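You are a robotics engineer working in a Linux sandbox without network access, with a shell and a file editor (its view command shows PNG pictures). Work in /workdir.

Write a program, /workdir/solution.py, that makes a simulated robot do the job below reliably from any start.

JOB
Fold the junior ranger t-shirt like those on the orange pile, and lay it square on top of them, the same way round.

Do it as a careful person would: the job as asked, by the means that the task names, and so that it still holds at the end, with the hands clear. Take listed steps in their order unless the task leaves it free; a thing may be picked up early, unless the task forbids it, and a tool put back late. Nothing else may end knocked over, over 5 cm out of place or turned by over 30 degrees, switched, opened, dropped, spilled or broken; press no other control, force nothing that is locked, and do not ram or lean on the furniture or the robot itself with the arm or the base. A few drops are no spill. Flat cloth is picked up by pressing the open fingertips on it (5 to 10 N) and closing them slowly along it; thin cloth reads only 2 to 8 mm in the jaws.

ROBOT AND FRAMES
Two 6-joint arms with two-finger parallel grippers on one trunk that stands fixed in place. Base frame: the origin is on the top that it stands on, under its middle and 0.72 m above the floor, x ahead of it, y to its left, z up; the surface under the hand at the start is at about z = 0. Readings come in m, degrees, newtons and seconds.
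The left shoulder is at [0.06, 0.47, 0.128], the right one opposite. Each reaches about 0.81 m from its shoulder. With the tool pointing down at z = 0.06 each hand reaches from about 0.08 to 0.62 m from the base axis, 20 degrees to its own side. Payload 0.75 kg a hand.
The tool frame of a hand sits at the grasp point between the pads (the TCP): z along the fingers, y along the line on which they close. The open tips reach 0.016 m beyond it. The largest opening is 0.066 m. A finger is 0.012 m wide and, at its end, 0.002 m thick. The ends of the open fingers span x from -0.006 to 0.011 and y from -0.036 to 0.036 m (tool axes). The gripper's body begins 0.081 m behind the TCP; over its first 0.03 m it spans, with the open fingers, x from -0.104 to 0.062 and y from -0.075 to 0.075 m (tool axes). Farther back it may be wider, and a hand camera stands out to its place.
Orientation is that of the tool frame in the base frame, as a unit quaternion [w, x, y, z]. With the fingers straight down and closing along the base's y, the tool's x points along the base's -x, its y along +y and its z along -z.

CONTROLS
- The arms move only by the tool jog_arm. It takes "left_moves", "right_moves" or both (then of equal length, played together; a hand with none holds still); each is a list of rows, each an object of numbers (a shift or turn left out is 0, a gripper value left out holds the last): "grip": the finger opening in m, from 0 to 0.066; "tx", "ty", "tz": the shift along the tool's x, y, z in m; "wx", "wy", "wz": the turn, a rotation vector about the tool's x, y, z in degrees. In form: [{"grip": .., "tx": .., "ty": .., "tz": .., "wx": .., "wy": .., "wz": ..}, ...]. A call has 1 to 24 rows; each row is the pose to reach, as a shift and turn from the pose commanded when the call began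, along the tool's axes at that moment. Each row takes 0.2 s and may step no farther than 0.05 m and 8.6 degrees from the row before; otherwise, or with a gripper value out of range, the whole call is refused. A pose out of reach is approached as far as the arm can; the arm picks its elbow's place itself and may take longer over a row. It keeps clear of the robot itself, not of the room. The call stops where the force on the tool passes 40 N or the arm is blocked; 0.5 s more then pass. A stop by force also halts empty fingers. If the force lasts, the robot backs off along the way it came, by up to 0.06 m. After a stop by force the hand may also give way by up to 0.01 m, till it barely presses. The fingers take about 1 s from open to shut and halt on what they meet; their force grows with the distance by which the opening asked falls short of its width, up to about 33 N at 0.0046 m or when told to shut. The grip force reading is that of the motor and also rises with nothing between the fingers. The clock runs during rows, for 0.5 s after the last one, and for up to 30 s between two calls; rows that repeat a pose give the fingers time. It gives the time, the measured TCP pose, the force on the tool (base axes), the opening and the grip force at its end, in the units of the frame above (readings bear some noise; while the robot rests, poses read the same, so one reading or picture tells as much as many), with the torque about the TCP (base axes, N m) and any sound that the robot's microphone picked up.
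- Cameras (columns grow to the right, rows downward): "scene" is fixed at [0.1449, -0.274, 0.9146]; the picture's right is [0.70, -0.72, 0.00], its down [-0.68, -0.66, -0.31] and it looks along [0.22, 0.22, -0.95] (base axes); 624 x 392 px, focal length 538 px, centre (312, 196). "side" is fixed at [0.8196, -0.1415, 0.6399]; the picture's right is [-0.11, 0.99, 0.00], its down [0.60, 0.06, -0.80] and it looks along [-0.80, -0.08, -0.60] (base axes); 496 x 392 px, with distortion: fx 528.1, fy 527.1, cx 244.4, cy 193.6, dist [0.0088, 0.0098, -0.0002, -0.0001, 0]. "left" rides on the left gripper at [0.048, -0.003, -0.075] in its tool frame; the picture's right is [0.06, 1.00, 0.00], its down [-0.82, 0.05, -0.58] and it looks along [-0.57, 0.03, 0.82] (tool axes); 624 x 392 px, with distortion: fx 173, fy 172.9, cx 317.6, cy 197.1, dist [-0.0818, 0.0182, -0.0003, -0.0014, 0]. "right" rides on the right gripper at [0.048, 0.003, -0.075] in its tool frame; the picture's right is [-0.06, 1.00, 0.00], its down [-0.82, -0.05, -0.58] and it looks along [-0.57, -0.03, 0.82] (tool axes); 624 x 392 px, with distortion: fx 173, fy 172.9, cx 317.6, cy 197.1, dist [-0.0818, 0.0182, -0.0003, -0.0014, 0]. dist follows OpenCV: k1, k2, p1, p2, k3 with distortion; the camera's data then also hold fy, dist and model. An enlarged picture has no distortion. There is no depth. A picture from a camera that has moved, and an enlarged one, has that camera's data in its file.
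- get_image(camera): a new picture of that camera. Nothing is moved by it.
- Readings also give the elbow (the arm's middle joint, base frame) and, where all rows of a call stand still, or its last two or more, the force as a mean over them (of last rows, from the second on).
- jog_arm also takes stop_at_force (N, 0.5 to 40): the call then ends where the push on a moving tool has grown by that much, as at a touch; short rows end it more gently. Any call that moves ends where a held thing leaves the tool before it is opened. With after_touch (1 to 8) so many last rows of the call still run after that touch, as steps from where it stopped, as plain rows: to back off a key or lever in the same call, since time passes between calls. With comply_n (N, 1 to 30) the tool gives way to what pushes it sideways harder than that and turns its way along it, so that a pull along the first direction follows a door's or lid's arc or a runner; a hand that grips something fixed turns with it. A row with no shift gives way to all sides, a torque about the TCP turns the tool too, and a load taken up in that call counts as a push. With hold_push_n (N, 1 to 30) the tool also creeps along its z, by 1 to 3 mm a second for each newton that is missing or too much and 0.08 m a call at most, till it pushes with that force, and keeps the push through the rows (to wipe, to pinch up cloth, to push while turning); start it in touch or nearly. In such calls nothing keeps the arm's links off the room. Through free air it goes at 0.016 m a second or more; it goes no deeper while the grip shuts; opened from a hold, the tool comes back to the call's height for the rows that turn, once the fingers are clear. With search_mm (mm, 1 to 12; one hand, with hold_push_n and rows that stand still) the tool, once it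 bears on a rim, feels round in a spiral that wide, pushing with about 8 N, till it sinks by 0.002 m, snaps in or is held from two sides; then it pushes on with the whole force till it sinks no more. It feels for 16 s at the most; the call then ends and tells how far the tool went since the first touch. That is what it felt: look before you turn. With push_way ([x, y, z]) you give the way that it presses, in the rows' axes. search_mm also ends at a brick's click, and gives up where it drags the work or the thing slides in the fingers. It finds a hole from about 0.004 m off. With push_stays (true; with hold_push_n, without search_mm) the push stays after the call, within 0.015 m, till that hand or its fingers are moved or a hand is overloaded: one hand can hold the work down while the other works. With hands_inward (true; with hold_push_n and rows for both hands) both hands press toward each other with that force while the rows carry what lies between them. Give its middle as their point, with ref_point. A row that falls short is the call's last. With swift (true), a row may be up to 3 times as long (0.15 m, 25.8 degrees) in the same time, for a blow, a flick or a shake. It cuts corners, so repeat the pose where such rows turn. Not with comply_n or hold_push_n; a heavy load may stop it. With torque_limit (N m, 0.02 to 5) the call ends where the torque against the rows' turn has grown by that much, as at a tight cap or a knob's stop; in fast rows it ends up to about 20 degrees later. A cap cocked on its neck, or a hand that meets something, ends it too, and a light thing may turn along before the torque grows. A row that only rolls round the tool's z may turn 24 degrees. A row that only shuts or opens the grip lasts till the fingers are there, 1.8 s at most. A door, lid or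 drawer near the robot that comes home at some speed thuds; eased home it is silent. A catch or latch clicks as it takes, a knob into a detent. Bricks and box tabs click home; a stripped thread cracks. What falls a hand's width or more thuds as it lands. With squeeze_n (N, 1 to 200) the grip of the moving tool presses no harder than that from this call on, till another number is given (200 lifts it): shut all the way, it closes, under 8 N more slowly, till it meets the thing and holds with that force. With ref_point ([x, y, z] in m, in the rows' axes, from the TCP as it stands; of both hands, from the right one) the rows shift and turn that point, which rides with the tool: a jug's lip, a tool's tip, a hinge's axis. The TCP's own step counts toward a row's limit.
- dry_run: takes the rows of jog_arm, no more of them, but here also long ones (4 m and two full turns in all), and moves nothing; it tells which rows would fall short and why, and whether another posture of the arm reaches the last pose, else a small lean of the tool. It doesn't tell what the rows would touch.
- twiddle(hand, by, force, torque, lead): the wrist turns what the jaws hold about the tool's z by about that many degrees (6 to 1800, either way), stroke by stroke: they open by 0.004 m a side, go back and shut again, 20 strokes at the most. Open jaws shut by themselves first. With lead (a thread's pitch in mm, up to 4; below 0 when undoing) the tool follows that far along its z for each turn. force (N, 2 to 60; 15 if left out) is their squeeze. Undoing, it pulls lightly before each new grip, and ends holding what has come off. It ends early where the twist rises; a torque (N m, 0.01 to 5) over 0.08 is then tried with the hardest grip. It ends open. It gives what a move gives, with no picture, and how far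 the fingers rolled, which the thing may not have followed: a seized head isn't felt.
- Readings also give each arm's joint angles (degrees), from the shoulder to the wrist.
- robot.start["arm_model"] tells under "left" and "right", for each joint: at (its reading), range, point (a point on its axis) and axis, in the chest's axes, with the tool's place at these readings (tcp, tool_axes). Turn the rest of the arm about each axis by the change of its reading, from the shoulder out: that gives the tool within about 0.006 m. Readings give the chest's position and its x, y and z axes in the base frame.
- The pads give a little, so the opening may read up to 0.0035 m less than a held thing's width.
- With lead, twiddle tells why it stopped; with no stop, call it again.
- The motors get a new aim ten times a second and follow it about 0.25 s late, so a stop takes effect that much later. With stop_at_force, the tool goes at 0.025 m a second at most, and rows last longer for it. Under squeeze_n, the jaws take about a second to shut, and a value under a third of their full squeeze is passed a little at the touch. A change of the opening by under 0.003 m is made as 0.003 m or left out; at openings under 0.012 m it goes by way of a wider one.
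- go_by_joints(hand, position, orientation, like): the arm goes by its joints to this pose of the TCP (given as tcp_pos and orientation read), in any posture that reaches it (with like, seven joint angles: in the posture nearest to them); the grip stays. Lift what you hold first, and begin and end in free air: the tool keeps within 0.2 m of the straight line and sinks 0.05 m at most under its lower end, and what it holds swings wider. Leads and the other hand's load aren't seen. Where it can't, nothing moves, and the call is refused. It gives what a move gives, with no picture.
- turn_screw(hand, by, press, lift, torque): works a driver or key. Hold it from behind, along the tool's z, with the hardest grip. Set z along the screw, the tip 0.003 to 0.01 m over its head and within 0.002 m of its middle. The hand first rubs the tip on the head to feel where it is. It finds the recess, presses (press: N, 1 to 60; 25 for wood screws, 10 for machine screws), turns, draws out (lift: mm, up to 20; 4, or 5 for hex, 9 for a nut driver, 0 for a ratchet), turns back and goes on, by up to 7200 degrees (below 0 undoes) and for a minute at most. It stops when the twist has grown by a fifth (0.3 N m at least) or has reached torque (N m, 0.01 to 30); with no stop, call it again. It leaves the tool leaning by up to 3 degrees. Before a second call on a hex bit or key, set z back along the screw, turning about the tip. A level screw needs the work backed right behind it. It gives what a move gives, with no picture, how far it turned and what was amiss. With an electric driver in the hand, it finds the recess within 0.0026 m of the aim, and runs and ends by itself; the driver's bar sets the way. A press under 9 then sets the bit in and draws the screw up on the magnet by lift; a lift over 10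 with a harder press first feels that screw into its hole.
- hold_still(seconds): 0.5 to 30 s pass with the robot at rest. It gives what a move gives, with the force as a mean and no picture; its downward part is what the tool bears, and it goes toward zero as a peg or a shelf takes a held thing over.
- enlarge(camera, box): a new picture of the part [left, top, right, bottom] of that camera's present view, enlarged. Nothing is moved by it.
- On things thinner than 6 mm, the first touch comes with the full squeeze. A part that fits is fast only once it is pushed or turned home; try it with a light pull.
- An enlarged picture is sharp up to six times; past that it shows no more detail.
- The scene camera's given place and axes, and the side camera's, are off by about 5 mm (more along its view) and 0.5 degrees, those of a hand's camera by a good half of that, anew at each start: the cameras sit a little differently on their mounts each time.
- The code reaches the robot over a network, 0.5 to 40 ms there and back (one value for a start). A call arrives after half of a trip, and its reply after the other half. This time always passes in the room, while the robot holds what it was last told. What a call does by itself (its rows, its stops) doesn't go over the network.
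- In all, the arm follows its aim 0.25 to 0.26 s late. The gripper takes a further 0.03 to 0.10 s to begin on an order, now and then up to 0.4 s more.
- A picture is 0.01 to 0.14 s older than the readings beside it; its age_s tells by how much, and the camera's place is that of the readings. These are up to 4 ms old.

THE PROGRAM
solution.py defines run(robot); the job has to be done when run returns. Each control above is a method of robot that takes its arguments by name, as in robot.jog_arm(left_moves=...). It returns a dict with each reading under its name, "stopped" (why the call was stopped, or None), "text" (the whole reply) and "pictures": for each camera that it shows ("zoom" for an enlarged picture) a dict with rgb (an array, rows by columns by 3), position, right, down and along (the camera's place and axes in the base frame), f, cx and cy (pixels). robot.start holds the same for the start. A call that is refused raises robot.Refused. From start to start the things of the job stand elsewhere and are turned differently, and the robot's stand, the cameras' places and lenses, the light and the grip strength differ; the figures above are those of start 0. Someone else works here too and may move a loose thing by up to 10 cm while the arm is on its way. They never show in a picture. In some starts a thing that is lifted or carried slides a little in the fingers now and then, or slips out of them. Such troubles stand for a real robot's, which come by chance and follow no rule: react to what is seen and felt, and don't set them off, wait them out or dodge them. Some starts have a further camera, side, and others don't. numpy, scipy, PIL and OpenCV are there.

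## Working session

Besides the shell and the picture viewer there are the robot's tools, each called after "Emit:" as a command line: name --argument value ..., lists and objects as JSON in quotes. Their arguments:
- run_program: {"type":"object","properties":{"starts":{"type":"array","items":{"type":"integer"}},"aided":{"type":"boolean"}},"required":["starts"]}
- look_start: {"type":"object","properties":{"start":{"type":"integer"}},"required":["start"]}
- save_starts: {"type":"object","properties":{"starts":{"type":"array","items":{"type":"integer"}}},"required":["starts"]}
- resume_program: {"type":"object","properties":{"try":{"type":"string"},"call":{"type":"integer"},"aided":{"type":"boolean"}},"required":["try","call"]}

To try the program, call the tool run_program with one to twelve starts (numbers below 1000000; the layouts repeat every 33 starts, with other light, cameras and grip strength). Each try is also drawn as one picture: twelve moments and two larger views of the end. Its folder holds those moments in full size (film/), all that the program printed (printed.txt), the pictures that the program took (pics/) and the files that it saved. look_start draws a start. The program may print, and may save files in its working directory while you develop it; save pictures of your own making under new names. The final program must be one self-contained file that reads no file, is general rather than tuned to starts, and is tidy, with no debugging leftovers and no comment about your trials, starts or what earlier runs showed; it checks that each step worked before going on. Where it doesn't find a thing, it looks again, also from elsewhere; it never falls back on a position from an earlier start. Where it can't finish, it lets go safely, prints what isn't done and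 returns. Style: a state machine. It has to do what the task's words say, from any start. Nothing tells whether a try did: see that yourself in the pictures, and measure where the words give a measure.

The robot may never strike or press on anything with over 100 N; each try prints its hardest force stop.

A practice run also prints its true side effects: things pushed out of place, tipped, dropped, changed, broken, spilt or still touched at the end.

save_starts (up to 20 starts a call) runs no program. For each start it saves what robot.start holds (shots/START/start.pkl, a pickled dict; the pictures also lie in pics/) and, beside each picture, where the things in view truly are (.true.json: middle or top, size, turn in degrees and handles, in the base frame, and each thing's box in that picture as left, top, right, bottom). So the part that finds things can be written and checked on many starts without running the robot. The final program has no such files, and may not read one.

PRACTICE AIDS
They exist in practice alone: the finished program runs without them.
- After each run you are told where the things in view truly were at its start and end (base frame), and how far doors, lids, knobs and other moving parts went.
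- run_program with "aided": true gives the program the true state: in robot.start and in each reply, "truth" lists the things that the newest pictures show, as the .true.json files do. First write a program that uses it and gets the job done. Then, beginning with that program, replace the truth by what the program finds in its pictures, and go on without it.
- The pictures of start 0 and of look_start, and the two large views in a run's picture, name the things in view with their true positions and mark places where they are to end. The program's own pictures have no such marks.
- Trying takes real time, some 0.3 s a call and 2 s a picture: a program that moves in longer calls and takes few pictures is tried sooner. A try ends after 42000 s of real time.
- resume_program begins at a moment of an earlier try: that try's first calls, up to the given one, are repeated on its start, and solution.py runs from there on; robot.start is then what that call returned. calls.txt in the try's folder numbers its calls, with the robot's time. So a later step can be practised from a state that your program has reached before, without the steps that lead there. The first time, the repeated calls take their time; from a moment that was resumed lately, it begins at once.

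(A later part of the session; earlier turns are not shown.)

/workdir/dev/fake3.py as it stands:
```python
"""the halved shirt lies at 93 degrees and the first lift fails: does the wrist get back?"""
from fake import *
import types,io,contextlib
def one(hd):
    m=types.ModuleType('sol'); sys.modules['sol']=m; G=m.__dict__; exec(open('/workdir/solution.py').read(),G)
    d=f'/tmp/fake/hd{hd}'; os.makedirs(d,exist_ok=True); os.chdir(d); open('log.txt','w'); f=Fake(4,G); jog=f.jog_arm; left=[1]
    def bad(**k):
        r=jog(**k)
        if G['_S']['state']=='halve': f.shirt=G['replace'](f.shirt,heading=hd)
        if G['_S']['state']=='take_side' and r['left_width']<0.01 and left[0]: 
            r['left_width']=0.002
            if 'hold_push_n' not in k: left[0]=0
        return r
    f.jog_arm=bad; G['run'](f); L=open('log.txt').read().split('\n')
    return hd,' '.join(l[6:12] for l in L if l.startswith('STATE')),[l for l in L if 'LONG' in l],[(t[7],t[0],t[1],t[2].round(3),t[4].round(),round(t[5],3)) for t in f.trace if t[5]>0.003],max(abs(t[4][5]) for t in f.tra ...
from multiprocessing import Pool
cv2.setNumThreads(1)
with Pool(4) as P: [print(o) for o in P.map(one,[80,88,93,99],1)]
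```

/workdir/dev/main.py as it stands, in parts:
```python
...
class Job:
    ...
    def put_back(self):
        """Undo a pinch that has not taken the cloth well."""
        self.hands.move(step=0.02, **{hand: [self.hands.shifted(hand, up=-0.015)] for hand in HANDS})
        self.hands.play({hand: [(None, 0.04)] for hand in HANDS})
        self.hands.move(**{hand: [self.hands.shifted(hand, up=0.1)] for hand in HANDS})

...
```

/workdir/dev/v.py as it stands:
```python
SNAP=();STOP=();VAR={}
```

```bash
cd /workdir/dev && sed -i 's/self.hands.move(\*\*{hand: \[self.hands.shifted(hand, up=0.1)\] for hand in HANDS})/self.hands.move(**{hand: [self.hands.shifted(hand, up=0.06)] for hand in HANDS})/' main.py && ./mk.sh dev/main.py dev/ids.py dev/v.py dev/h.py && python3 fake3.py | grep -v Done | cut -c1-260; python3 fake2.py; cp main.py main_024.py; ./mk.sh dev/main.py; diff main_021.py /workdir/solution.py; python3 -m pyflakes /workdir/solution.py 2>&1 | head
```

```text
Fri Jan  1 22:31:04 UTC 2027
(80, 'survey measur take_m halve fetch_ take_s take_s lift lay check_ releas smooth inspec return finish', [], [], np.float64(148.27420033147206))
(88, 'survey measur take_m halve fetch_ take_s take_s lift lay check_ releas smooth inspec return finish', [], [], np.float64(148.27420033147206))
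(93, 'survey measur take_m halve fetch_ take_s take_s lift lay check_ releas smooth inspec return finish', ['  LONGWAY take_side left 182.97835413796648'], [], np.float64(151.62600771400707))
(99, 'survey measur take_m halve fetch_ take_s take_s lift lay check_ releas smooth inspec return finish', ['  LONGWAY take_side left 188.74705523842235'], [], np.float64(158.15683542569096))
('release', 'stop', 1): survey measur take_m halve fetch_ take_s lift lay check_ releas smooth inspec return finish
     Done: the shirt lies folded on the pile.  lowest 0.019
('return_pile', 'blind', 999): survey measur take_m halve fetch_ take_s lift lay check_ releas smooth inspec return return return return finish
     Not done: the pile is not back in its place (return_pile: the pile was not found)  lowest 0.019
('return_pile', 'blind', 10): survey measur take_m halve fetch_ take_s lift lay check_ releas smooth inspec return return finish
     Done: the shirt lies folded on the pile.  lowest 0.019
('lay', 'slip', 1): survey measur take_m halve fetch_ take_s lift lay take_s take_s take_s return finish
     Not done: the shirt is not folded on the pile (take_side: the halved shirt was not found)  lowest 0.019
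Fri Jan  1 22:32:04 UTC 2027
47a48
> TWIST = -14                 # turn of the left hand that keeps the hanging half fold from curling
52c53
< U_OUT = ((0.03, 0.19, 10, 0.6), (0.135, 0.157, 20, 1))
---
> U_OUT = ((0.03, 0.19, 10, 0.6), (0.133, 0.157, 20, 1))
60a62
> SMOOTH = 0.28               # a shadow darker than this is a pleat
162a165,174
>     def leg(self, start, end):
>         """The shift and turn between two poses. A wide turn goes the way round that the wrist's stop allows."""
>         spin = Rotation.from_matrix(start[1].T @ end[1]).as_rotvec()
>         bearings = [heading_of(position - self.pivots[0]) for position, _ in (start, end)]
>         rolls = wrap(np.array([heading_of(axes[:, 1]) - 90 for _, axes in (start, end)]) - bearings)
>         needed = rolls[1] - rolls[0] + wrap(bearings[1] - bearings[0])
>         if np.linalg.norm(spin) > np.pi / 2 and needed * (start[1] @ spin)[2] < 0:
>             spin *= 1 - 2 * np.pi / np.linalg.norm(spin)
>         return end[0] - start[0], spin
> 
230,231c242
<             legs = {hand: (position - last[hand][0], Rotation.from_matrix(last[hand][1].T @ axes).as_rotvec())
<                     for hand, (position, axes) in zip(routes, poses)}
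---
>             legs = {hand: self.arms[hand].leg(last[hand], pose) for hand, pose in zip(routes, poses)}
347c358
<         self.labels = label_pixels(picture["rgb"])
---
>         self.rgb, self.labels = picture["rgb"], label_pixels(picture["rgb"])
381,382c392,393
<     def labels_at(self, errors, points):
<         """The labels of a grid of points; 0 where they are not seen well."""
---
>     def sample(self, image, errors, points, blend=cv2.INTER_NEAREST):
>         """What the picture, or its labels, hold at a grid of points; 0 where they are not seen well."""
391,392c402,403
<         return cv2.remap(self.labels, pixels.reshape(*points.shape[:2], 2).astype(np.float32), None,
<                          cv2.INTER_NEAREST)
---
>         return cv2.remap(image.astype(np.float32), pixels.reshape(*points.shape[:2], 2).astype(np.float32),
>                          None, blend)
497c508
<     ground = np.clip(sum(view.labels_at(errors, grid) for view in views), -1, 1)
---
>     ground = np.clip(sum(view.sample(view.labels, errors, grid) for view in views), -1, 1)
568a580,596
> def pleat(view, errors, pile):
>     """How dark, from 0 to 1, the shadow of a pleat is that runs across the shirt on top of the pile.
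> 
>     It is sought near the half fold, in plain cloth and away from the pinched side.
>     """
>     along, left = np.mgrid[0:pile.length / 2 + 0.01:0.002, -0.02:pile.width / 2 + 0.01:0.002][..., None]
>     grid = pile.at(along, left) + (pile.thickness + FOLDED) * UP
>     cloth = view.sample(view.labels, errors, grid, cv2.INTER_LINEAR) > 0.99
>     if cloth.sum() < 200:
>         return 0.0
>     red, green, _ = cv2.split(cv2.GaussianBlur(view.sample(view.rgb, errors, grid, cv2.INTER_LINEAR), (0, 0), 0.8))
>     hue, shade = green / (red + 1), cloth * (green - 0.12 * red)
>     plain = cv2.erode((cloth & (hue < np.median(hue[cloth]) + 0.12)).astype(np.uint8), np.ones((5, 5), np.uint8))
>     around = cv2.morphologyEx(shade, cv2.MORPH_CLOSE, np.ones((9, 1), np.uint8))
>     return np.sort(plain * (1 - shade / np.maximum(around, 1)), axis=None)[-25]
> 
> 
582c610
<         self.veer = np.array(VEER)
---
>         self.veer, self.twist = np.array(VEER), TWIST
641c669
<         self.hands.move(**{hand: [self.hands.shifted(hand, up=0.1)] for hand in HANDS})
---
>         self.hands.move(**{hand: [self.hands.shifted(hand, up=0.06)] for hand in HANDS})
662c690,691
<         return [arm.reach(points[hand], yaw, SIDE_PITCH[hand], lean, beyond=BITE)
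---
>         yaws = {"left": yaw + np.interp(point[2], (0.08, 0.14), (0, self.twist)), "right": yaw}
>         return [arm.reach(points[hand], yaws[hand], SIDE_PITCH[hand], lean, beyond=BITE)
666,668c695,697
<         """A place for the left hand's pinch; at along = 0 the half fold is over the pile's far edge."""
<         inset = (self.shirt.at(self.shirt.length / 2, 0) - self.holds[0]) @ way(self.shirt.heading)
<         return self.pile.at(self.pile.length / 2 + 0.004 - inset + along, left) + (self.pile.thickness + height) * UP
---
>         """A place for the left hand's pinch; at along = 0 the shirt's length is centred on the pile's."""
>         ahead = (self.holds[0] - self.shirt.centre) @ way(self.shirt.heading)
>         return self.pile.at(ahead + along, left) + (self.pile.thickness + height) * UP
922,924c951,955
<         """While the hands still hold the shirt, lift it again if it hangs over the pile's edges."""
<         far, left, near, _ = beyond = overhang(self.look("scene"), self.errors, self.pile)
<         if max(far, left, near) < NEAT - 0.003 or self.visits["lay"] >= TRIES - 1:
---
>         """While the hands still hold the shirt, lift it again if it is pleated or hangs over the pile's edges."""
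>         scene, = self.look("scene")
>         beyond = overhang([scene], self.errors, self.pile)[:3]
>         pleated = pleat(scene, self.errors, self.pile) > SMOOTH
>         if (beyond.max() < NEAT - 0.003 and not pleated) or self.visits["lay"] >= TRIES:
926,927c957,961
<         far, left, near, _ = np.clip(beyond - 0.01, 0, 0.025)
<         self.veer += near - far, -left
---
>         far, left, near = np.clip(beyond - 0.01, 0, 0.025)
>         if pleated:
>             self.twist -= 6
>         else:
>             self.veer += near - far, -left
949c983
<         """Check from above that the pile, with the shirt on it, has kept its outline."""
---
>         """Check from above that the shirt lies smooth and that the pile has kept its outline."""
951c985,986
<         self.neat = np.abs(overhang(views, self.errors, self.pile)).max() < NEAT
---
>         self.neat = (np.abs(overhang(views, self.errors, self.pile)).max() < NEAT
>                      and max(pleat(view, self.errors, self.pile) for view in views) < SMOOTH)
982a1018
>                 self.clear_hands()
999c1035
<             undone.append("the shirt is not seen to lie square on the pile")
---
>             undone.append("the shirt is not seen to lie smooth and square on the pile")
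python3.13: No module named pyflakes
```

Emit:
run_program --starts '[123,124,125,126,127,128,129,130,131,132,133,134]' --aided false

```text
start 123: the program ran to its end; ended at 198 s after 130 calls; force stops 0; side effects: none; picture: runs/024_start123/film.png
truly, at the start (base frame, m): orange t-shirt middle [0.264, -0.101, 0.002], its own corners (two of the hem, then the upper outer ends) [[0.525, -0.216, 0.002], [0.456, 0.11, 0.002], [0.099, 0.122, 0.003], [0.204, -0.372, 0.003]], the middle of its top edge [0.066, -0.143, 0.002], 100% lying open; folded orange t-shirt middle [0.36, 0.348, 0.031], turned 68.0 degrees; folded orange t-shirt middle [0.362, 0.339, 0.01], turned 65.0 degrees
truly, at the end (base frame, m): orange t-shirt middle [0.362, 0.338, 0.052], its own corners (two of the hem, then the upper outer ends) [[0.268, 0.365, 0.043], [0.281, 0.394, 0.043], [0.328, 0.292, 0.043], [0.348, 0.405, 0.051]], the middle of its top edge [0.258, 0.382, 0.045], 28% lying open; folded orange t-shirt middle [0.354, 0.338, 0.031], turned 65.0 degrees; folded orange t-shirt middle [0.35, 0.337, 0.01], turned 65.0 degrees
Done: the shirt lies folded on the pile.

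start 124: the program ran to its end; ended at 202 s after 125 calls; force stops 0; side effects: none; picture: runs/024_start124/film.png
truly, at the start (base frame, m): orange t-shirt middle [0.264, -0.101, 0.002], its own corners (two of the hem, then the upper outer ends) [[0.525, -0.216, 0.002], [0.456, 0.11, 0.002], [0.099, 0.122, 0.003], [0.204, -0.372, 0.003]], the middle of its top edge [0.066, -0.143, 0.002], 100% lying open; folded orange t-shirt middle [0.309, 0.281, 0.031], turned 101.0 degrees; folded orange t-shirt middle [0.309, 0.272, 0.01], turned 98.0 degrees
truly, at the end (base frame, m): orange t-shirt middle [0.318, 0.28, 0.052], its own corners (two of the hem, then the upper outer ends) [[0.216, 0.24, 0.043], [0.228, 0.262, 0.043], [0.316, 0.218, 0.043], [0.285, 0.322, 0.051]], the middle of its top edge [0.204, 0.269, 0.047], 27% lying open; folded orange t-shirt middle [0.303, 0.276, 0.031], turned 98.0 degrees; folded orange t-shirt middle [0.294, 0.27, 0.01], turned 98.0 degrees
Done: the shirt lies folded on the pile.

start 125: the program ran to its end; ended at 204 s after 134 calls; force stops 0; side effects: none; picture: runs/024_start125/film.png
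truly, at the start (base frame, m): orange t-shirt middle [0.264, -0.101, 0.002], its own corners (two of the hem, then the upper outer ends) [[0.525, -0.216, 0.002], [0.456, 0.11, 0.002], [0.099, 0.122, 0.003], [0.204, -0.372, 0.003]], the middle of its top edge [0.066, -0.143, 0.002], 100% lying open; folded orange t-shirt middle [0.31, 0.275, 0.031], turned 112.0 degrees; folded orange t-shirt middle [0.313, 0.272, 0.01], turned 110.0 degrees
truly, at the end (base frame, m): orange t-shirt middle [0.315, 0.278, 0.052], its own corners (two of the hem, then the upper outer ends) [[0.235, 0.223, 0.043], [0.218, 0.25, 0.043], [0.318, 0.218, 0.043], [0.275, 0.315, 0.051]], the middle of its top edge [0.212, 0.234, 0.049], 28% lying open; folded orange t-shirt middle [0.311, 0.272, 0.031], turned 110.0 degrees; folded orange t-shirt middle [0.304, 0.269, 0.01], turned 110.0 degrees
Done: the shirt lies folded on the pile.

start 126: the program ran to its end; ended at 196 s after 128 calls; force stops 0; side effects: none; picture: runs/024_start126/film.png
truly, at the start (base frame, m): orange t-shirt middle [0.264, -0.101, 0.002], its own corners (two of the hem, then the upper outer ends) [[0.525, -0.216, 0.002], [0.456, 0.11, 0.002], [0.099, 0.122, 0.003], [0.204, -0.372, 0.003]], the middle of its top edge [0.066, -0.143, 0.002], 100% lying open; folded orange t-shirt middle [0.297, 0.356, 0.031], turned 84.0 degrees; folded orange t-shirt middle [0.299, 0.357, 0.01], turned 82.0 degrees
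truly, at the end (base frame, m): orange t-shirt middle [0.3, 0.348, 0.052], its own corners (two of the hem, then the upper outer ends) [[0.197, 0.331, 0.043], [0.208, 0.372, 0.043], [0.262, 0.301, 0.043], [0.285, 0.4, 0.051]], the middle of its top edge [0.186, 0.357, 0.047], 28% lying open; folded orange t-shirt middle [0.292, 0.349, 0.031], turned 82.0 degrees; folded orange t-shirt middle [0.286, 0.355, 0.01], turned 82.0 degrees
Done: the shirt lies folded on the pile.

start 127: the program ran to its end; ended at 189 s after 125 calls; force stops 0; side effects: none; picture: runs/024_start127/film.png
truly, at the start (base frame, m): orange t-shirt middle [0.264, -0.101, 0.002], its own corners (two of the hem, then the upper outer ends) [[0.525, -0.216, 0.002], [0.456, 0.11, 0.002], [0.099, 0.122, 0.003], [0.204, -0.372, 0.003]], the middle of its top edge [0.066, -0.143, 0.002], 100% lying open; folded orange t-shirt middle [0.24, 0.3, 0.031], turned 78.0 degrees; folded orange t-shirt middle [0.241, 0.3, 0.01], turned 76.0 degrees
truly, at the end (base frame, m): orange t-shirt middle [0.251, 0.283, 0.052], its own corners (two of the hem, then the upper outer ends) [[0.159, 0.289, 0.043], [0.159, 0.331, 0.043], [0.218, 0.236, 0.043], [0.233, 0.333, 0.051]], the middle of its top edge [0.143, 0.318, 0.044], 28% lying open; folded orange t-shirt middle [0.241, 0.284, 0.031], turned 75.0 degrees; folded orange t-shirt middle [0.236, 0.29, 0.01], turned 75.0 degrees
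Done: the shirt lies folded on the pile.

start 128: the program ran to its end; ended at 215 s after 139 calls; force stops 0; side effects: none; picture: runs/024_start128/film.png
truly, at the start (base frame, m): orange t-shirt middle [0.264, -0.101, 0.002], its own corners (two of the hem, then the upper outer ends) [[0.525, -0.216, 0.002], [0.456, 0.11, 0.002], [0.099, 0.122, 0.003], [0.204, -0.372, 0.003]], the middle of its top edge [0.066, -0.143, 0.002], 100% lying open; folded orange t-shirt middle [0.383, 0.362, 0.031], turned 91.0 degrees; folded orange t-shirt middle [0.385, 0.359, 0.01], turned 88.0 degrees
truly, at the end (base frame, m): orange t-shirt middle [0.385, 0.353, 0.052], its own corners (two of the hem, then the upper outer ends) [[0.284, 0.334, 0.043], [0.287, 0.369, 0.043], [0.377, 0.314, 0.043], [0.357, 0.405, 0.051]], the middle of its top edge [0.271, 0.347, 0.048], 28% lying open; folded orange t-shirt middle [0.378, 0.351, 0.031], turned 90.0 degrees; folded orange t-shirt middle [0.371, 0.353, 0.01], turned 88.0 degrees
Done: the shirt lies folded on the pile.

start 129: the program ran to its end; ended at 192 s after 125 calls; force stops 0; side effects: none; picture: runs/024_start129/film.png
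truly, at the start (base frame, m): orange t-shirt middle [0.264, -0.101, 0.002], its own corners (two of the hem, then the upper outer ends) [[0.525, -0.216, 0.002], [0.456, 0.11, 0.002], [0.099, 0.122, 0.003], [0.204, -0.372, 0.003]], the middle of its top edge [0.066, -0.143, 0.002], 100% lying open; folded orange t-shirt middle [0.251, 0.279, 0.031], turned 64.0 degrees; folded orange t-shirt middle [0.252, 0.271, 0.01], turned 61.0 degrees
truly, at the end (base frame, m): orange t-shirt middle [0.266, 0.256, 0.052], its own corners (two of the hem, then the upper outer ends) [[0.192, 0.294, 0.043], [0.191, 0.318, 0.043], [0.218, 0.216, 0.043], [0.269, 0.312, 0.056]], the middle of its top edge [0.165, 0.315, 0.043], 29% lying open; folded orange t-shirt middle [0.258, 0.259, 0.031], turned 59.0 degrees; folded orange t-shirt middle [0.254, 0.258, 0.01], turned 60.0 degrees
Done: the shirt lies folded on the pile.

start 130: the program ran to its end; ended at 224 s after 140 calls; force stops 0; side effects: none; picture: runs/024_start130/film.png
truly, at the start (base frame, m): orange t-shirt middle [0.264, -0.101, 0.002], its own corners (two of the hem, then the upper outer ends) [[0.525, -0.216, 0.002], [0.456, 0.11, 0.002], [0.099, 0.122, 0.003], [0.204, -0.372, 0.003]], the middle of its top edge [0.066, -0.143, 0.002], 100% lying open; folded orange t-shirt middle [0.336, 0.246, 0.031], turned 117.0 degrees; folded orange t-shirt middle [0.34, 0.247, 0.01], turned 115.0 degrees
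truly, at the end (base frame, m): orange t-shirt middle [0.335, 0.257, 0.052], its own corners (two of the hem, then the upper outer ends) [[0.27, 0.196, 0.043], [0.245, 0.22, 0.043], [0.353, 0.194, 0.043], [0.279, 0.266, 0.051]], the middle of its top edge [0.222, 0.213, 0.049], 28% lying open; folded orange t-shirt middle [0.326, 0.25, 0.031], turned 116.0 degrees; folded orange t-shirt middle [0.319, 0.25, 0.01], turned 114.0 degrees
Done: the shirt lies folded on the pile.

start 131: the program ran to its end; ended at 210 s after 132 calls; force stops 0; side effects: none; picture: runs/024_start131/film.png
truly, at the start (base frame, m): orange t-shirt middle [0.264, -0.101, 0.002], its own corners (two of the hem, then the upper outer ends) [[0.525, -0.216, 0.002], [0.456, 0.11, 0.002], [0.099, 0.122, 0.003], [0.204, -0.372, 0.003]], the middle of its top edge [0.066, -0.143, 0.002], 100% lying open; folded orange t-shirt middle [0.323, 0.246, 0.031], turned 113.0 degrees; folded orange t-shirt middle [0.325, 0.244, 0.01], turned 110.0 degrees
truly, at the end (base frame, m): orange t-shirt middle [0.324, 0.243, 0.052], its own corners (two of the hem, then the upper outer ends) [[0.247, 0.195, 0.043], [0.215, 0.23, 0.043], [0.321, 0.186, 0.043], [0.289, 0.281, 0.051]], the middle of its top edge [0.219, 0.201, 0.046], 28% lying open; folded orange t-shirt middle [0.318, 0.242, 0.031], turned 110.0 degrees; folded orange t-shirt middle [0.312, 0.238, 0.01], turned 110.0 degrees
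Done: the shirt lies folded on the pile.

start 132: the program ran to its end; ended at 209 s after 133 calls; force stops 0; side effects: none; picture: runs/024_start132/film.png
truly, at the start (base frame, m): orange t-shirt middle [0.264, -0.101, 0.002], its own corners (two of the hem, then the upper outer ends) [[0.525, -0.216, 0.002], [0.456, 0.11, 0.002], [0.099, 0.122, 0.003], [0.204, -0.372, 0.003]], the middle of its top edge [0.066, -0.143, 0.002], 100% lying open; folded orange t-shirt middle [0.32, 0.262, 0.031], turned 113.0 degrees; folded orange t-shirt middle [0.323, 0.26, 0.01], turned 110.0 degrees
truly, at the end (base frame, m): orange t-shirt middle [0.323, 0.262, 0.052], its own corners (two of the hem, then the upper outer ends) [[0.24, 0.208, 0.043], [0.24, 0.236, 0.043], [0.32, 0.197, 0.043], [0.283, 0.3, 0.051]], the middle of its top edge [0.217, 0.222, 0.044], 28% lying open; folded orange t-shirt middle [0.314, 0.258, 0.031], turned 110.0 degrees; folded orange t-shirt middle [0.307, 0.258, 0.01], turned 110.0 degrees
Done: the shirt lies folded on the pile.

start 133: the program ran to its end; ended at 194 s after 130 calls; force stops 0; side effects: none; picture: runs/024_start133/film.png
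truly, at the start (base frame, m): orange t-shirt middle [0.264, -0.101, 0.002], its own corners (two of the hem, then the upper outer ends) [[0.525, -0.216, 0.002], [0.456, 0.11, 0.002], [0.099, 0.122, 0.003], [0.204, -0.372, 0.003]], the middle of its top edge [0.066, -0.143, 0.002], 100% lying open; folded orange t-shirt middle [0.283, 0.332, 0.031], turned 112.0 degrees; folded orange t-shirt middle [0.286, 0.329, 0.01], turned 110.0 degrees
truly, at the end (base frame, m): orange t-shirt middle [0.293, 0.326, 0.052], its own corners (two of the hem, then the upper outer ends) [[0.211, 0.28, 0.043], [0.212, 0.301, 0.043], [0.295, 0.266, 0.043], [0.251, 0.364, 0.051]], the middle of its top edge [0.186, 0.285, 0.043], 29% lying open; folded orange t-shirt middle [0.282, 0.321, 0.031], turned 111.0 degrees; folded orange t-shirt middle [0.275, 0.319, 0.01], turned 109.0 degrees
Done: the shirt lies folded on the pile.

start 134: the program ran to its end; ended at 211 s after 138 calls; force stops 0; side effects: none; picture: runs/024_start134/film.png
truly, at the start (base frame, m): orange t-shirt middle [0.264, -0.101, 0.002], its own corners (two of the hem, then the upper outer ends) [[0.525, -0.216, 0.002], [0.456, 0.11, 0.002], [0.099, 0.122, 0.003], [0.204, -0.372, 0.003]], the middle of its top edge [0.066, -0.143, 0.002], 100% lying open; folded orange t-shirt middle [0.348, 0.357, 0.031], turned 79.0 degrees; folded orange t-shirt middle [0.35, 0.357, 0.01], turned 76.0 degrees
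truly, at the end (base frame, m): orange t-shirt middle [0.346, 0.353, 0.052], its own corners (two of the hem, then the upper outer ends) [[0.253, 0.355, 0.043], [0.245, 0.412, 0.043], [0.295, 0.313, 0.043], [0.336, 0.404, 0.051]], the middle of its top edge [0.238, 0.375, 0.045], 28% lying open; folded orange t-shirt middle [0.341, 0.351, 0.031], turned 77.0 degrees; folded orange t-shirt middle [0.336, 0.356, 0.01], turned 76.0 degrees
Done: the shirt lies folded on the pile.
```

```bash
cd /workdir/dev && python3 end2.py 024; for s in $(seq 123 134); do echo $s $(ls /workdir/runs/024_start$s/pics/*_scene.png | wc -l) scene pictures; done
```

```text
123 225 x 186
124 235 x 188
125 225 x 188
126 229 x 194
127 225 x 192
128 226 x 191
129 229 x 194
130 230 x 186
131 225 x 192
132 233 x 189
133 231 x 190
134 223 x 192
123 8 scene pictures
124 8 scene pictures
125 8 scene pictures
126 8 scene pictures
127 8 scene pictures
128 8 scene pictures
129 8 scene pictures
130 9 scene pictures
131 8 scene pictures
132 8 scene pictures
133 8 scene pictures
134 8 scene pictures
```

View /tmp/a.png

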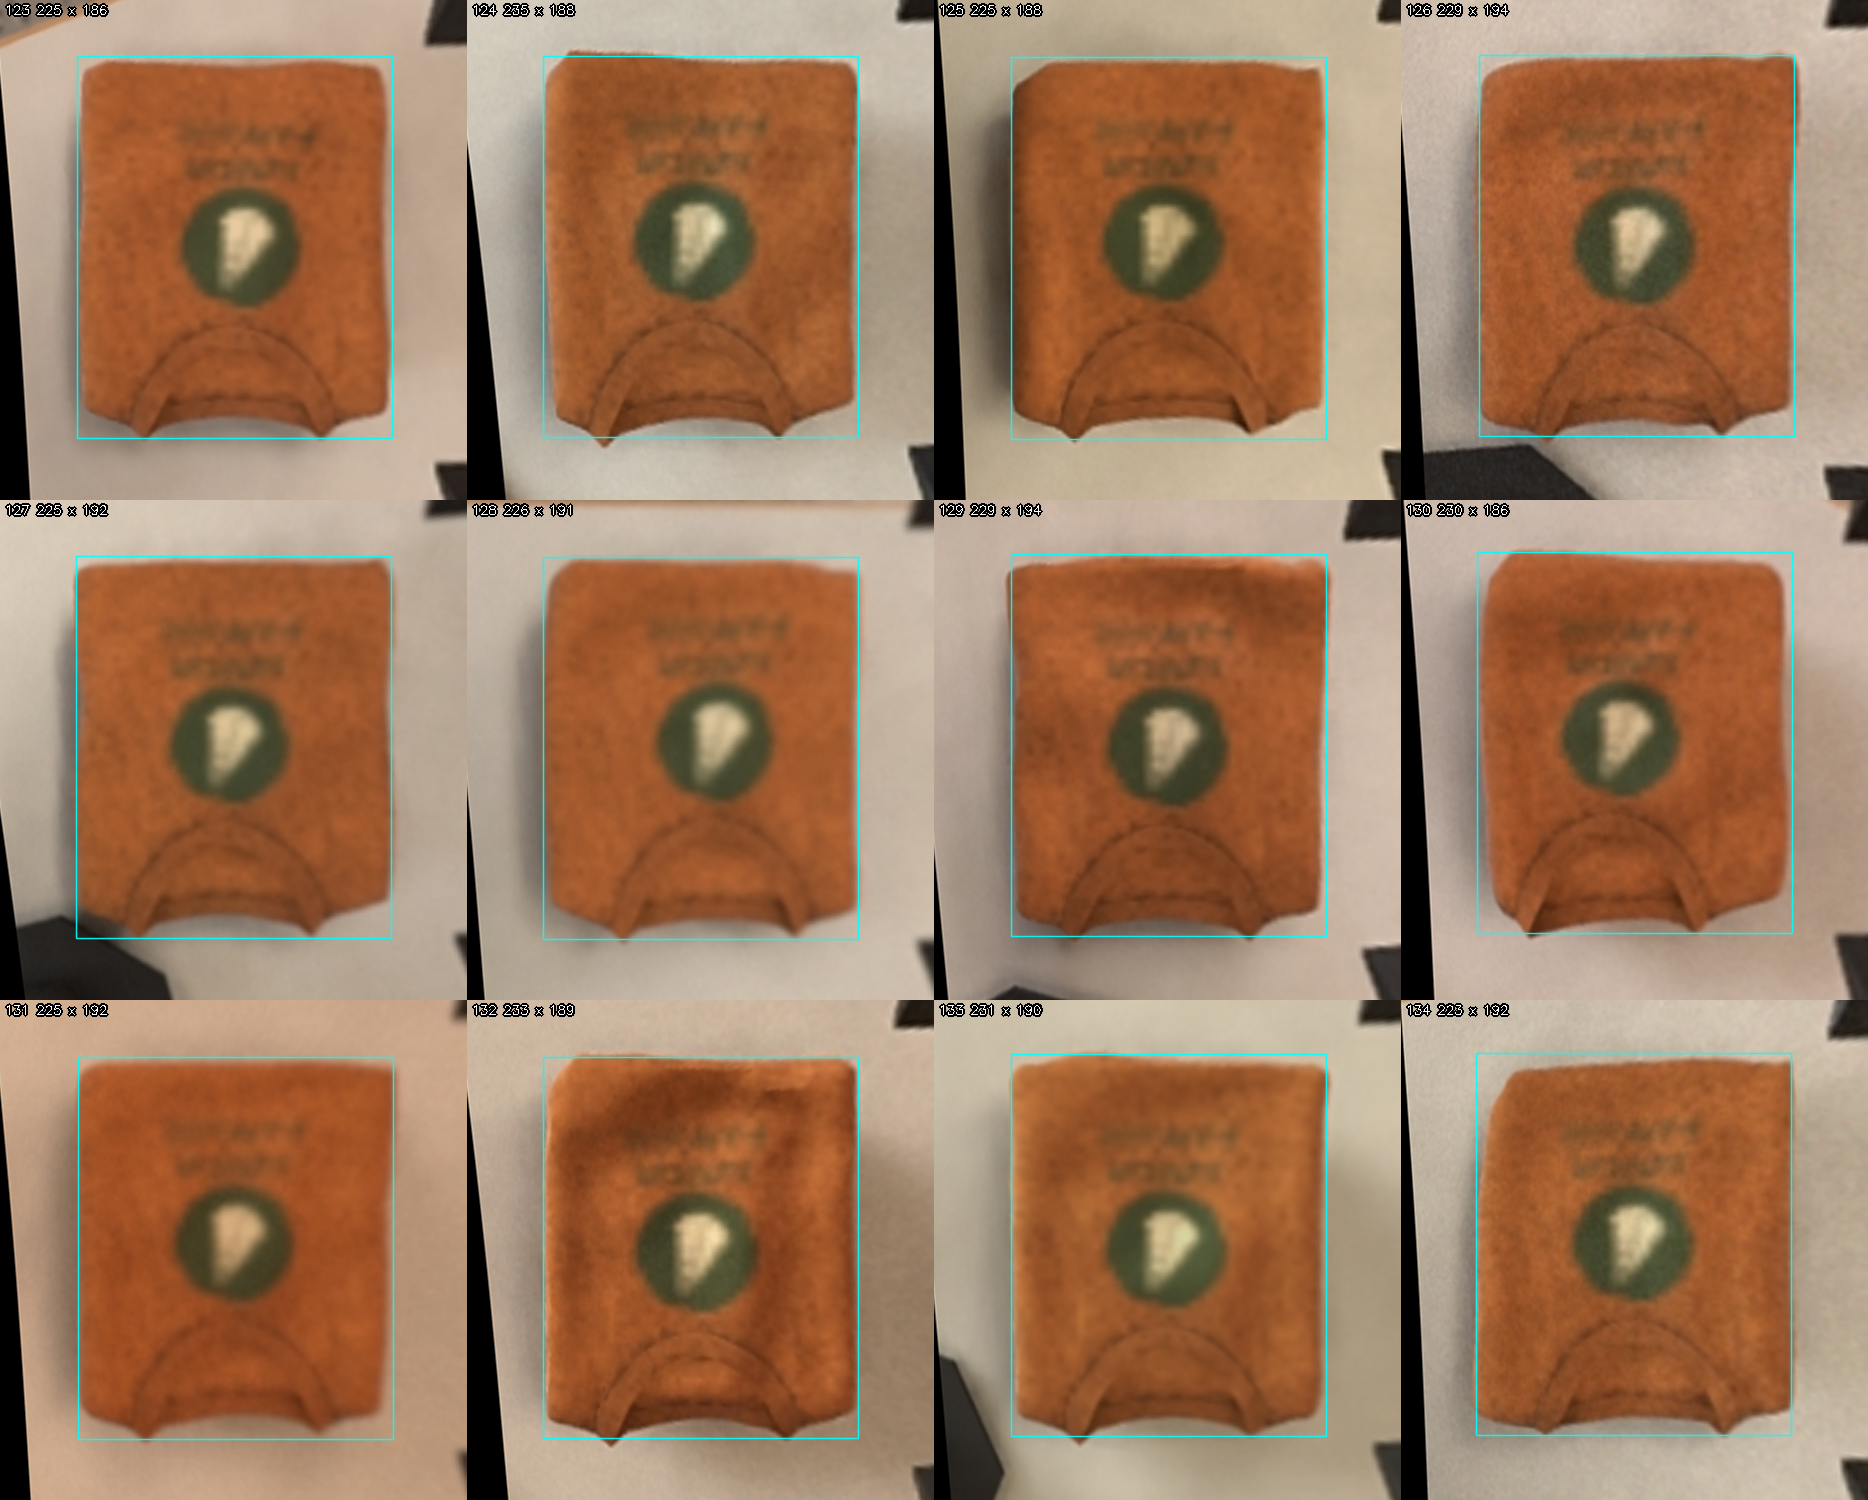

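View /workdir/runs/024_start130/film.png

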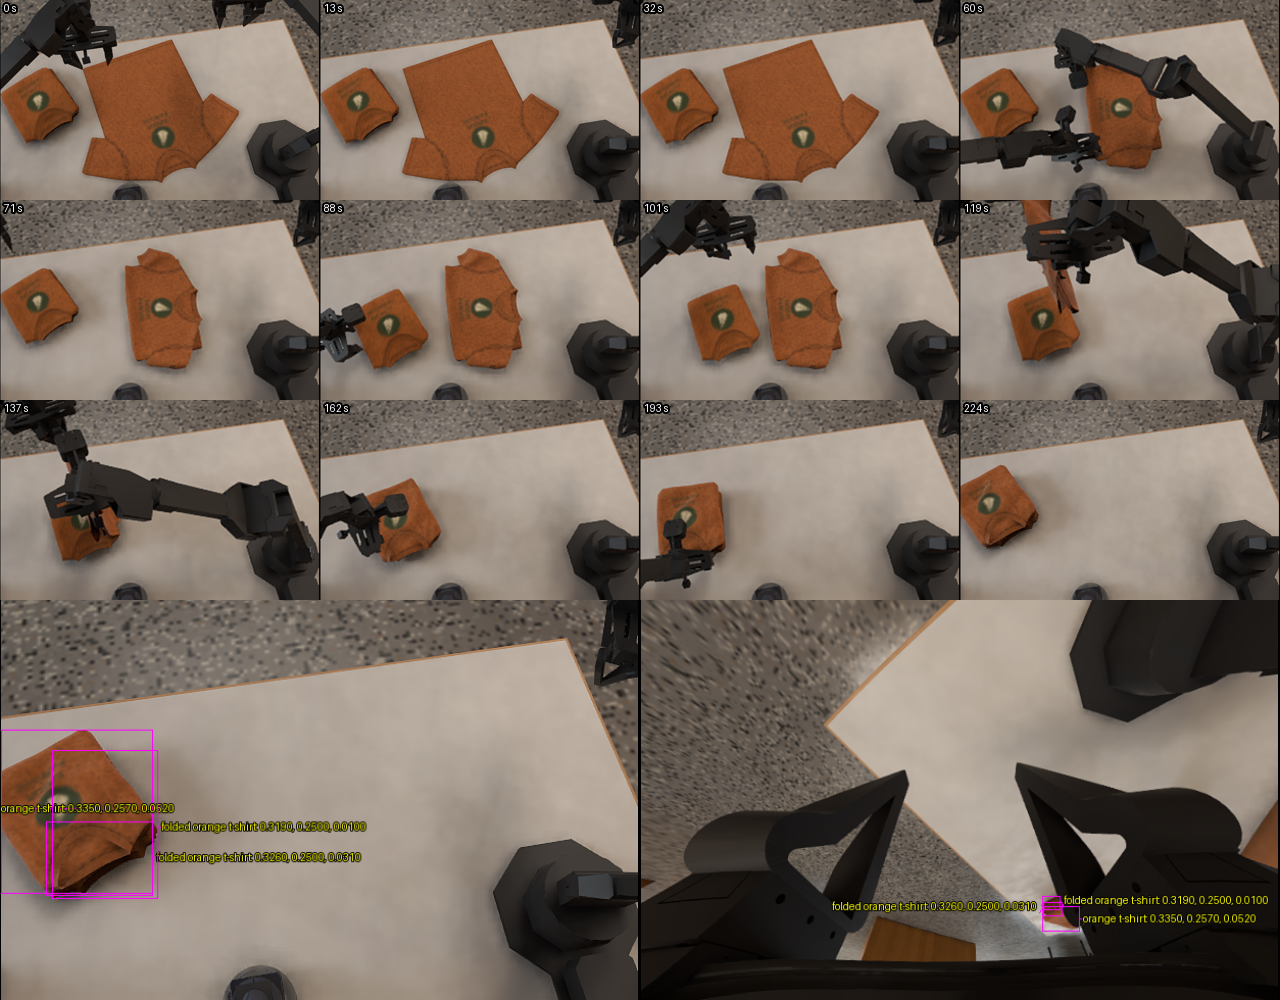

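Emit:
run_program --starts '[135,136,137,138,139,140,141,142,143,144,145,146]' --aided false

```text
start 135: the program ran to its end; ended at 162 s after 103 calls; force stops 0; side effects: none; picture: runs/025_start135/film.png
truly, at the start (base frame, m): orange t-shirt middle [0.264, -0.101, 0.002], its own corners (two of the hem, then the upper outer ends) [[0.525, -0.216, 0.002], [0.456, 0.11, 0.002], [0.099, 0.122, 0.003], [0.204, -0.372, 0.003]], the middle of its top edge [0.066, -0.143, 0.002], 100% lying open; folded orange t-shirt middle [0.28, 0.242, 0.031], turned 78.0 degrees; folded orange t-shirt middle [0.282, 0.241, 0.01], turned 75.0 degrees
truly, at the end (base frame, m): orange t-shirt middle [0.297, 0.229, 0.053], its own corners (two of the hem, then the upper outer ends) [[0.211, 0.248, 0.043], [0.223, 0.272, 0.043], [0.273, 0.188, 0.043], [0.286, 0.281, 0.055]], the middle of its top edge [0.184, 0.258, 0.043], 30% lying open; folded orange t-shirt middle [0.283, 0.233, 0.031], turned 76.0 degrees; folded orange t-shirt middle [0.283, 0.236, 0.01], turned 74.0 degrees
Done: the shirt lies folded on the pile.

start 136: the program ran to its end; ended at 216 s after 137 calls; force stops 0; side effects: none; picture: runs/025_start136/film.png
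truly, at the start (base frame, m): orange t-shirt middle [0.264, -0.101, 0.002], its own corners (two of the hem, then the upper outer ends) [[0.525, -0.216, 0.002], [0.456, 0.11, 0.002], [0.099, 0.122, 0.003], [0.204, -0.372, 0.003]], the middle of its top edge [0.066, -0.143, 0.002], 100% lying open; folded orange t-shirt middle [0.335, 0.336, 0.031], turned 100.0 degrees; folded orange t-shirt middle [0.335, 0.326, 0.01], turned 98.0 degrees
truly, at the end (base frame, m): orange t-shirt middle [0.341, 0.334, 0.052], its own corners (two of the hem, then the upper outer ends) [[0.241, 0.287, 0.043], [0.245, 0.325, 0.043], [0.333, 0.27, 0.043], [0.308, 0.377, 0.051]], the middle of its top edge [0.227, 0.33, 0.05], 27% lying open; folded orange t-shirt middle [0.332, 0.331, 0.031], turned 97.0 degrees; folded orange t-shirt middle [0.323, 0.327, 0.01], turned 97.0 degrees
Done: the shirt lies folded on the pile.

start 137: the program ran to its end; ended at 210 s after 134 calls; force stops 0; side effects: none; picture: runs/025_start137/film.png
truly, at the start (base frame, m): orange t-shirt middle [0.264, -0.101, 0.002], its own corners (two of the hem, then the upper outer ends) [[0.525, -0.216, 0.002], [0.456, 0.11, 0.002], [0.099, 0.122, 0.003], [0.204, -0.372, 0.003]], the middle of its top edge [0.066, -0.143, 0.002], 100% lying open; folded orange t-shirt middle [0.327, 0.264, 0.031], turned 117.0 degrees; folded orange t-shirt middle [0.33, 0.265, 0.01], turned 115.0 degrees
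truly, at the end (base frame, m): orange t-shirt middle [0.332, 0.265, 0.052], its own corners (two of the hem, then the upper outer ends) [[0.243, 0.202, 0.043], [0.244, 0.24, 0.043], [0.347, 0.224, 0.043], [0.292, 0.299, 0.051]], the middle of its top edge [0.229, 0.217, 0.05], 29% lying open; folded orange t-shirt middle [0.321, 0.256, 0.031], turned 115.0 degrees; folded orange t-shirt middle [0.314, 0.259, 0.01], turned 114.0 degrees
Done: the shirt lies folded on the pile.

start 138: the program ran to its end; ended at 204 s after 129 calls; force stops 0; side effects: none; picture: runs/025_start138/film.png
truly, at the start (base frame, m): orange t-shirt middle [0.264, -0.101, 0.002], its own corners (two of the hem, then the upper outer ends) [[0.525, -0.216, 0.002], [0.456, 0.11, 0.002], [0.099, 0.122, 0.003], [0.204, -0.372, 0.003]], the middle of its top edge [0.066, -0.143, 0.002], 100% lying open; folded orange t-shirt middle [0.347, 0.326, 0.031], turned 80.0 degrees; folded orange t-shirt middle [0.349, 0.327, 0.01], turned 78.0 degrees
truly, at the end (base frame, m): orange t-shirt middle [0.347, 0.319, 0.052], its own corners (two of the hem, then the upper outer ends) [[0.259, 0.318, 0.043], [0.248, 0.37, 0.043], [0.294, 0.283, 0.043], [0.351, 0.364, 0.051]], the middle of its top edge [0.236, 0.335, 0.043], 29% lying open; folded orange t-shirt middle [0.341, 0.319, 0.031], turned 77.0 degrees; folded orange t-shirt middle [0.335, 0.324, 0.01], turned 77.0 degrees
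Done: the shirt lies folded on the pile.

start 139: the program ran to its end; ended at 217 s after 136 calls; force stops 0; side effects: none; picture: runs/025_start139/film.png
truly, at the start (base frame, m): orange t-shirt middle [0.264, -0.101, 0.002], its own corners (two of the hem, then the upper outer ends) [[0.525, -0.216, 0.002], [0.456, 0.11, 0.002], [0.099, 0.122, 0.003], [0.204, -0.372, 0.003]], the middle of its top edge [0.066, -0.143, 0.002], 100% lying open; folded orange t-shirt middle [0.349, 0.336, 0.031], turned 86.0 degrees; folded orange t-shirt middle [0.351, 0.336, 0.01], turned 83.0 degrees
truly, at the end (base frame, m): orange t-shirt middle [0.35, 0.332, 0.052], its own corners (two of the hem, then the upper outer ends) [[0.249, 0.324, 0.043], [0.248, 0.368, 0.043], [0.316, 0.29, 0.043], [0.336, 0.389, 0.051]], the middle of its top edge [0.238, 0.336, 0.057], 28% lying open; folded orange t-shirt middle [0.345, 0.327, 0.031], turned 82.0 degrees; folded orange t-shirt middle [0.339, 0.334, 0.01], turned 82.0 degrees
Done: the shirt lies folded on the pile.

start 140: the program ran to its end; ended at 212 s after 137 calls; force stops 0; side effects: none; picture: runs/025_start140/film.png
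truly, at the start (base frame, m): orange t-shirt middle [0.264, -0.101, 0.002], its own corners (two of the hem, then the upper outer ends) [[0.525, -0.216, 0.002], [0.456, 0.11, 0.002], [0.099, 0.122, 0.003], [0.204, -0.372, 0.003]], the middle of its top edge [0.066, -0.143, 0.002], 100% lying open; folded orange t-shirt middle [0.36, 0.339, 0.031], turned 79.0 degrees; folded orange t-shirt middle [0.362, 0.34, 0.01], turned 77.0 degrees
truly, at the end (base frame, m): orange t-shirt middle [0.364, 0.334, 0.053], its own corners (two of the hem, then the upper outer ends) [[0.285, 0.349, 0.043], [0.27, 0.38, 0.043], [0.316, 0.287, 0.043], [0.363, 0.379, 0.051]], the middle of its top edge [0.251, 0.35, 0.044], 28% lying open; folded orange t-shirt middle [0.354, 0.336, 0.031], turned 78.0 degrees; folded orange t-shirt middle [0.349, 0.342, 0.01], turned 77.0 degrees
Done: the shirt lies folded on the pile.

start 141: the program ran to its end; ended at 212 s after 134 calls; force stops 0; side effects: none; picture: runs/025_start141/film.png
truly, at the start (base frame, m): orange t-shirt middle [0.264, -0.101, 0.002], its own corners (two of the hem, then the upper outer ends) [[0.525, -0.216, 0.002], [0.456, 0.11, 0.002], [0.099, 0.122, 0.003], [0.204, -0.372, 0.003]], the middle of its top edge [0.066, -0.143, 0.002], 100% lying open; folded orange t-shirt middle [0.361, 0.287, 0.031], turned 110.0 degrees; folded orange t-shirt middle [0.363, 0.282, 0.01], turned 107.0 degrees
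truly, at the end (base frame, m): orange t-shirt middle [0.357, 0.294, 0.052], its own corners (two of the hem, then the upper outer ends) [[0.27, 0.244, 0.043], [0.262, 0.269, 0.043], [0.359, 0.228, 0.043], [0.316, 0.334, 0.051]], the middle of its top edge [0.25, 0.26, 0.051], 28% lying open; folded orange t-shirt middle [0.354, 0.29, 0.031], turned 108.0 degrees; folded orange t-shirt middle [0.347, 0.287, 0.01], turned 107.0 degrees
Done: the shirt lies folded on the pile.

start 142: the program ran to its end; ended at 209 s after 135 calls; force stops 0; side effects: none; picture: runs/025_start142/film.png
truly, at the start (base frame, m): orange t-shirt middle [0.264, -0.101, 0.002], its own corners (two of the hem, then the upper outer ends) [[0.525, -0.216, 0.002], [0.456, 0.11, 0.002], [0.099, 0.122, 0.003], [0.204, -0.372, 0.003]], the middle of its top edge [0.066, -0.143, 0.002], 100% lying open; folded orange t-shirt middle [0.271, 0.313, 0.031], turned 111.0 degrees; folded orange t-shirt middle [0.273, 0.308, 0.01], turned 108.0 degrees
truly, at the end (base frame, m): orange t-shirt middle [0.278, 0.313, 0.052], its own corners (two of the hem, then the upper outer ends) [[0.196, 0.26, 0.043], [0.184, 0.293, 0.043], [0.264, 0.249, 0.043], [0.243, 0.352, 0.051]], the middle of its top edge [0.17, 0.278, 0.048], 28% lying open; folded orange t-shirt middle [0.266, 0.308, 0.031], turned 107.0 degrees; folded orange t-shirt middle [0.26, 0.304, 0.01], turned 107.0 degrees
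Done: the shirt lies folded on the pile.

start 143: the program ran to its end; ended at 199 s after 127 calls; force stops 0; side effects: none; picture: runs/025_start143/film.png
truly, at the start (base frame, m): orange t-shirt middle [0.264, -0.101, 0.002], its own corners (two of the hem, then the upper outer ends) [[0.525, -0.216, 0.002], [0.456, 0.11, 0.002], [0.099, 0.122, 0.003], [0.204, -0.372, 0.003]], the middle of its top edge [0.066, -0.143, 0.002], 100% lying open; folded orange t-shirt middle [0.285, 0.318, 0.031], turned 77.0 degrees; folded orange t-shirt middle [0.286, 0.317, 0.01], turned 74.0 degrees
truly, at the end (base frame, m): orange t-shirt middle [0.291, 0.31, 0.052], its own corners (two of the hem, then the upper outer ends) [[0.206, 0.317, 0.044], [0.205, 0.353, 0.043], [0.26, 0.264, 0.043], [0.278, 0.368, 0.051]], the middle of its top edge [0.176, 0.339, 0.043], 29% lying open; folded orange t-shirt middle [0.278, 0.31, 0.031], turned 74.0 degrees; folded orange t-shirt middle [0.274, 0.315, 0.01], turned 74.0 degrees
Done: the shirt lies folded on the pile.

start 144: the program ran to its end; ended at 221 s after 139 calls; force stops 0; side effects: none; picture: runs/025_start144/film.png
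truly, at the start (base frame, m): orange t-shirt middle [0.264, -0.101, 0.002], its own corners (two of the hem, then the upper outer ends) [[0.525, -0.216, 0.002], [0.456, 0.11, 0.002], [0.099, 0.122, 0.003], [0.204, -0.372, 0.003]], the middle of its top edge [0.066, -0.143, 0.002], 100% lying open; folded orange t-shirt middle [0.335, 0.38, 0.031], turned 92.0 degrees; folded orange t-shirt middle [0.336, 0.377, 0.01], turned 89.0 degrees
truly, at the end (base frame, m): orange t-shirt middle [0.345, 0.37, 0.052], its own corners (two of the hem, then the upper outer ends) [[0.245, 0.352, 0.043], [0.248, 0.375, 0.043], [0.321, 0.313, 0.043], [0.331, 0.418, 0.051]], the middle of its top edge [0.23, 0.372, 0.048], 29% lying open; folded orange t-shirt middle [0.337, 0.369, 0.031], turned 89.0 degrees; folded orange t-shirt middle [0.33, 0.371, 0.01], turned 88.0 degrees
Done: the shirt lies folded on the pile.

start 145: the program ran to its end; ended at 220 s after 140 calls; force stops 0; side effects: none; picture: runs/025_start145/film.png
truly, at the start (base frame, m): orange t-shirt middle [0.264, -0.101, 0.002], its own corners (two of the hem, then the upper outer ends) [[0.525, -0.216, 0.002], [0.456, 0.11, 0.002], [0.099, 0.122, 0.003], [0.204, -0.372, 0.003]], the middle of its top edge [0.066, -0.143, 0.002], 100% lying open; folded orange t-shirt middle [0.358, 0.368, 0.031], turned 93.0 degrees; folded orange t-shirt middle [0.358, 0.363, 0.01], turned 90.0 degrees
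truly, at the end (base frame, m): orange t-shirt middle [0.357, 0.368, 0.053], its own corners (two of the hem, then the upper outer ends) [[0.261, 0.351, 0.043], [0.272, 0.364, 0.043], [0.339, 0.31, 0.043], [0.341, 0.416, 0.051]], the middle of its top edge [0.243, 0.365, 0.046], 28% lying open; folded orange t-shirt middle [0.35, 0.367, 0.031], turned 90.0 degrees; folded orange t-shirt middle [0.342, 0.366, 0.01], turned 90.0 degrees
Done: the shirt lies folded on the pile.

start 146: the program ran to its end; ended at 161 s after 103 calls; force stops 0; side effects: none; picture: runs/025_start146/film.png
truly, at the start (base frame, m): orange t-shirt middle [0.264, -0.101, 0.002], its own corners (two of the hem, then the upper outer ends) [[0.525, -0.216, 0.002], [0.456, 0.11, 0.002], [0.099, 0.122, 0.003], [0.204, -0.372, 0.003]], the middle of its top edge [0.066, -0.143, 0.002], 100% lying open; folded orange t-shirt middle [0.271, 0.258, 0.031], turned 80.0 degrees; folded orange t-shirt middle [0.273, 0.259, 0.01], turned 78.0 degrees
truly, at the end (base frame, m): orange t-shirt middle [0.278, 0.242, 0.052], its own corners (two of the hem, then the upper outer ends) [[0.18, 0.253, 0.043], [0.195, 0.286, 0.043], [0.245, 0.201, 0.043], [0.236, 0.278, 0.051]], the middle of its top edge [0.17, 0.271, 0.044], 29% lying open; folded orange t-shirt middle [0.271, 0.245, 0.031], turned 75.0 degrees; folded orange t-shirt middle [0.27, 0.248, 0.01], turned 77.0 degrees
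Not done: the shirt is not seen to lie smooth and square on the pile
```

```bash
cd /workdir/dev && python3 end2.py 025; for s in $(seq 135 146); do echo -n "$s:$(ls /workdir/runs/025_start$s/pics/*_scene.png | wc -l) "; done; ls /workdir/runs/025_start146/pics/*.png | tail -12
```

```text
135 226 x 198
136 230 x 184
137 226 x 192
138 226 x 199
139 226 x 187
140 228 x 189
141 226 x 188
142 231 x 192
143 231 x 193
144 227 x 189
145 227 x 192
146 230 x 200
135:8 136:8 137:8 138:8 139:8 140:8 141:8 142:9 143:8 144:8 145:8 146:8 /workdir/runs/025_start146/pics/049_right.png
/workdir/runs/025_start146/pics/051_left.png
/workdir/runs/025_start146/pics/062_left.png
/workdir/runs/025_start146/pics/065_scene.png
/workdir/runs/025_start146/pics/067_left.png
/workdir/runs/025_start146/pics/071_left.png
/workdir/runs/025_start146/pics/072_right.png
/workdir/runs/025_start146/pics/073_scene.png
/workdir/runs/025_start146/pics/089_scene.png
/workdir/runs/025_start146/pics/110_left.png
/workdir/runs/025_start146/pics/112_left.png
/workdir/runs/025_start146/pics/122_left.png
```

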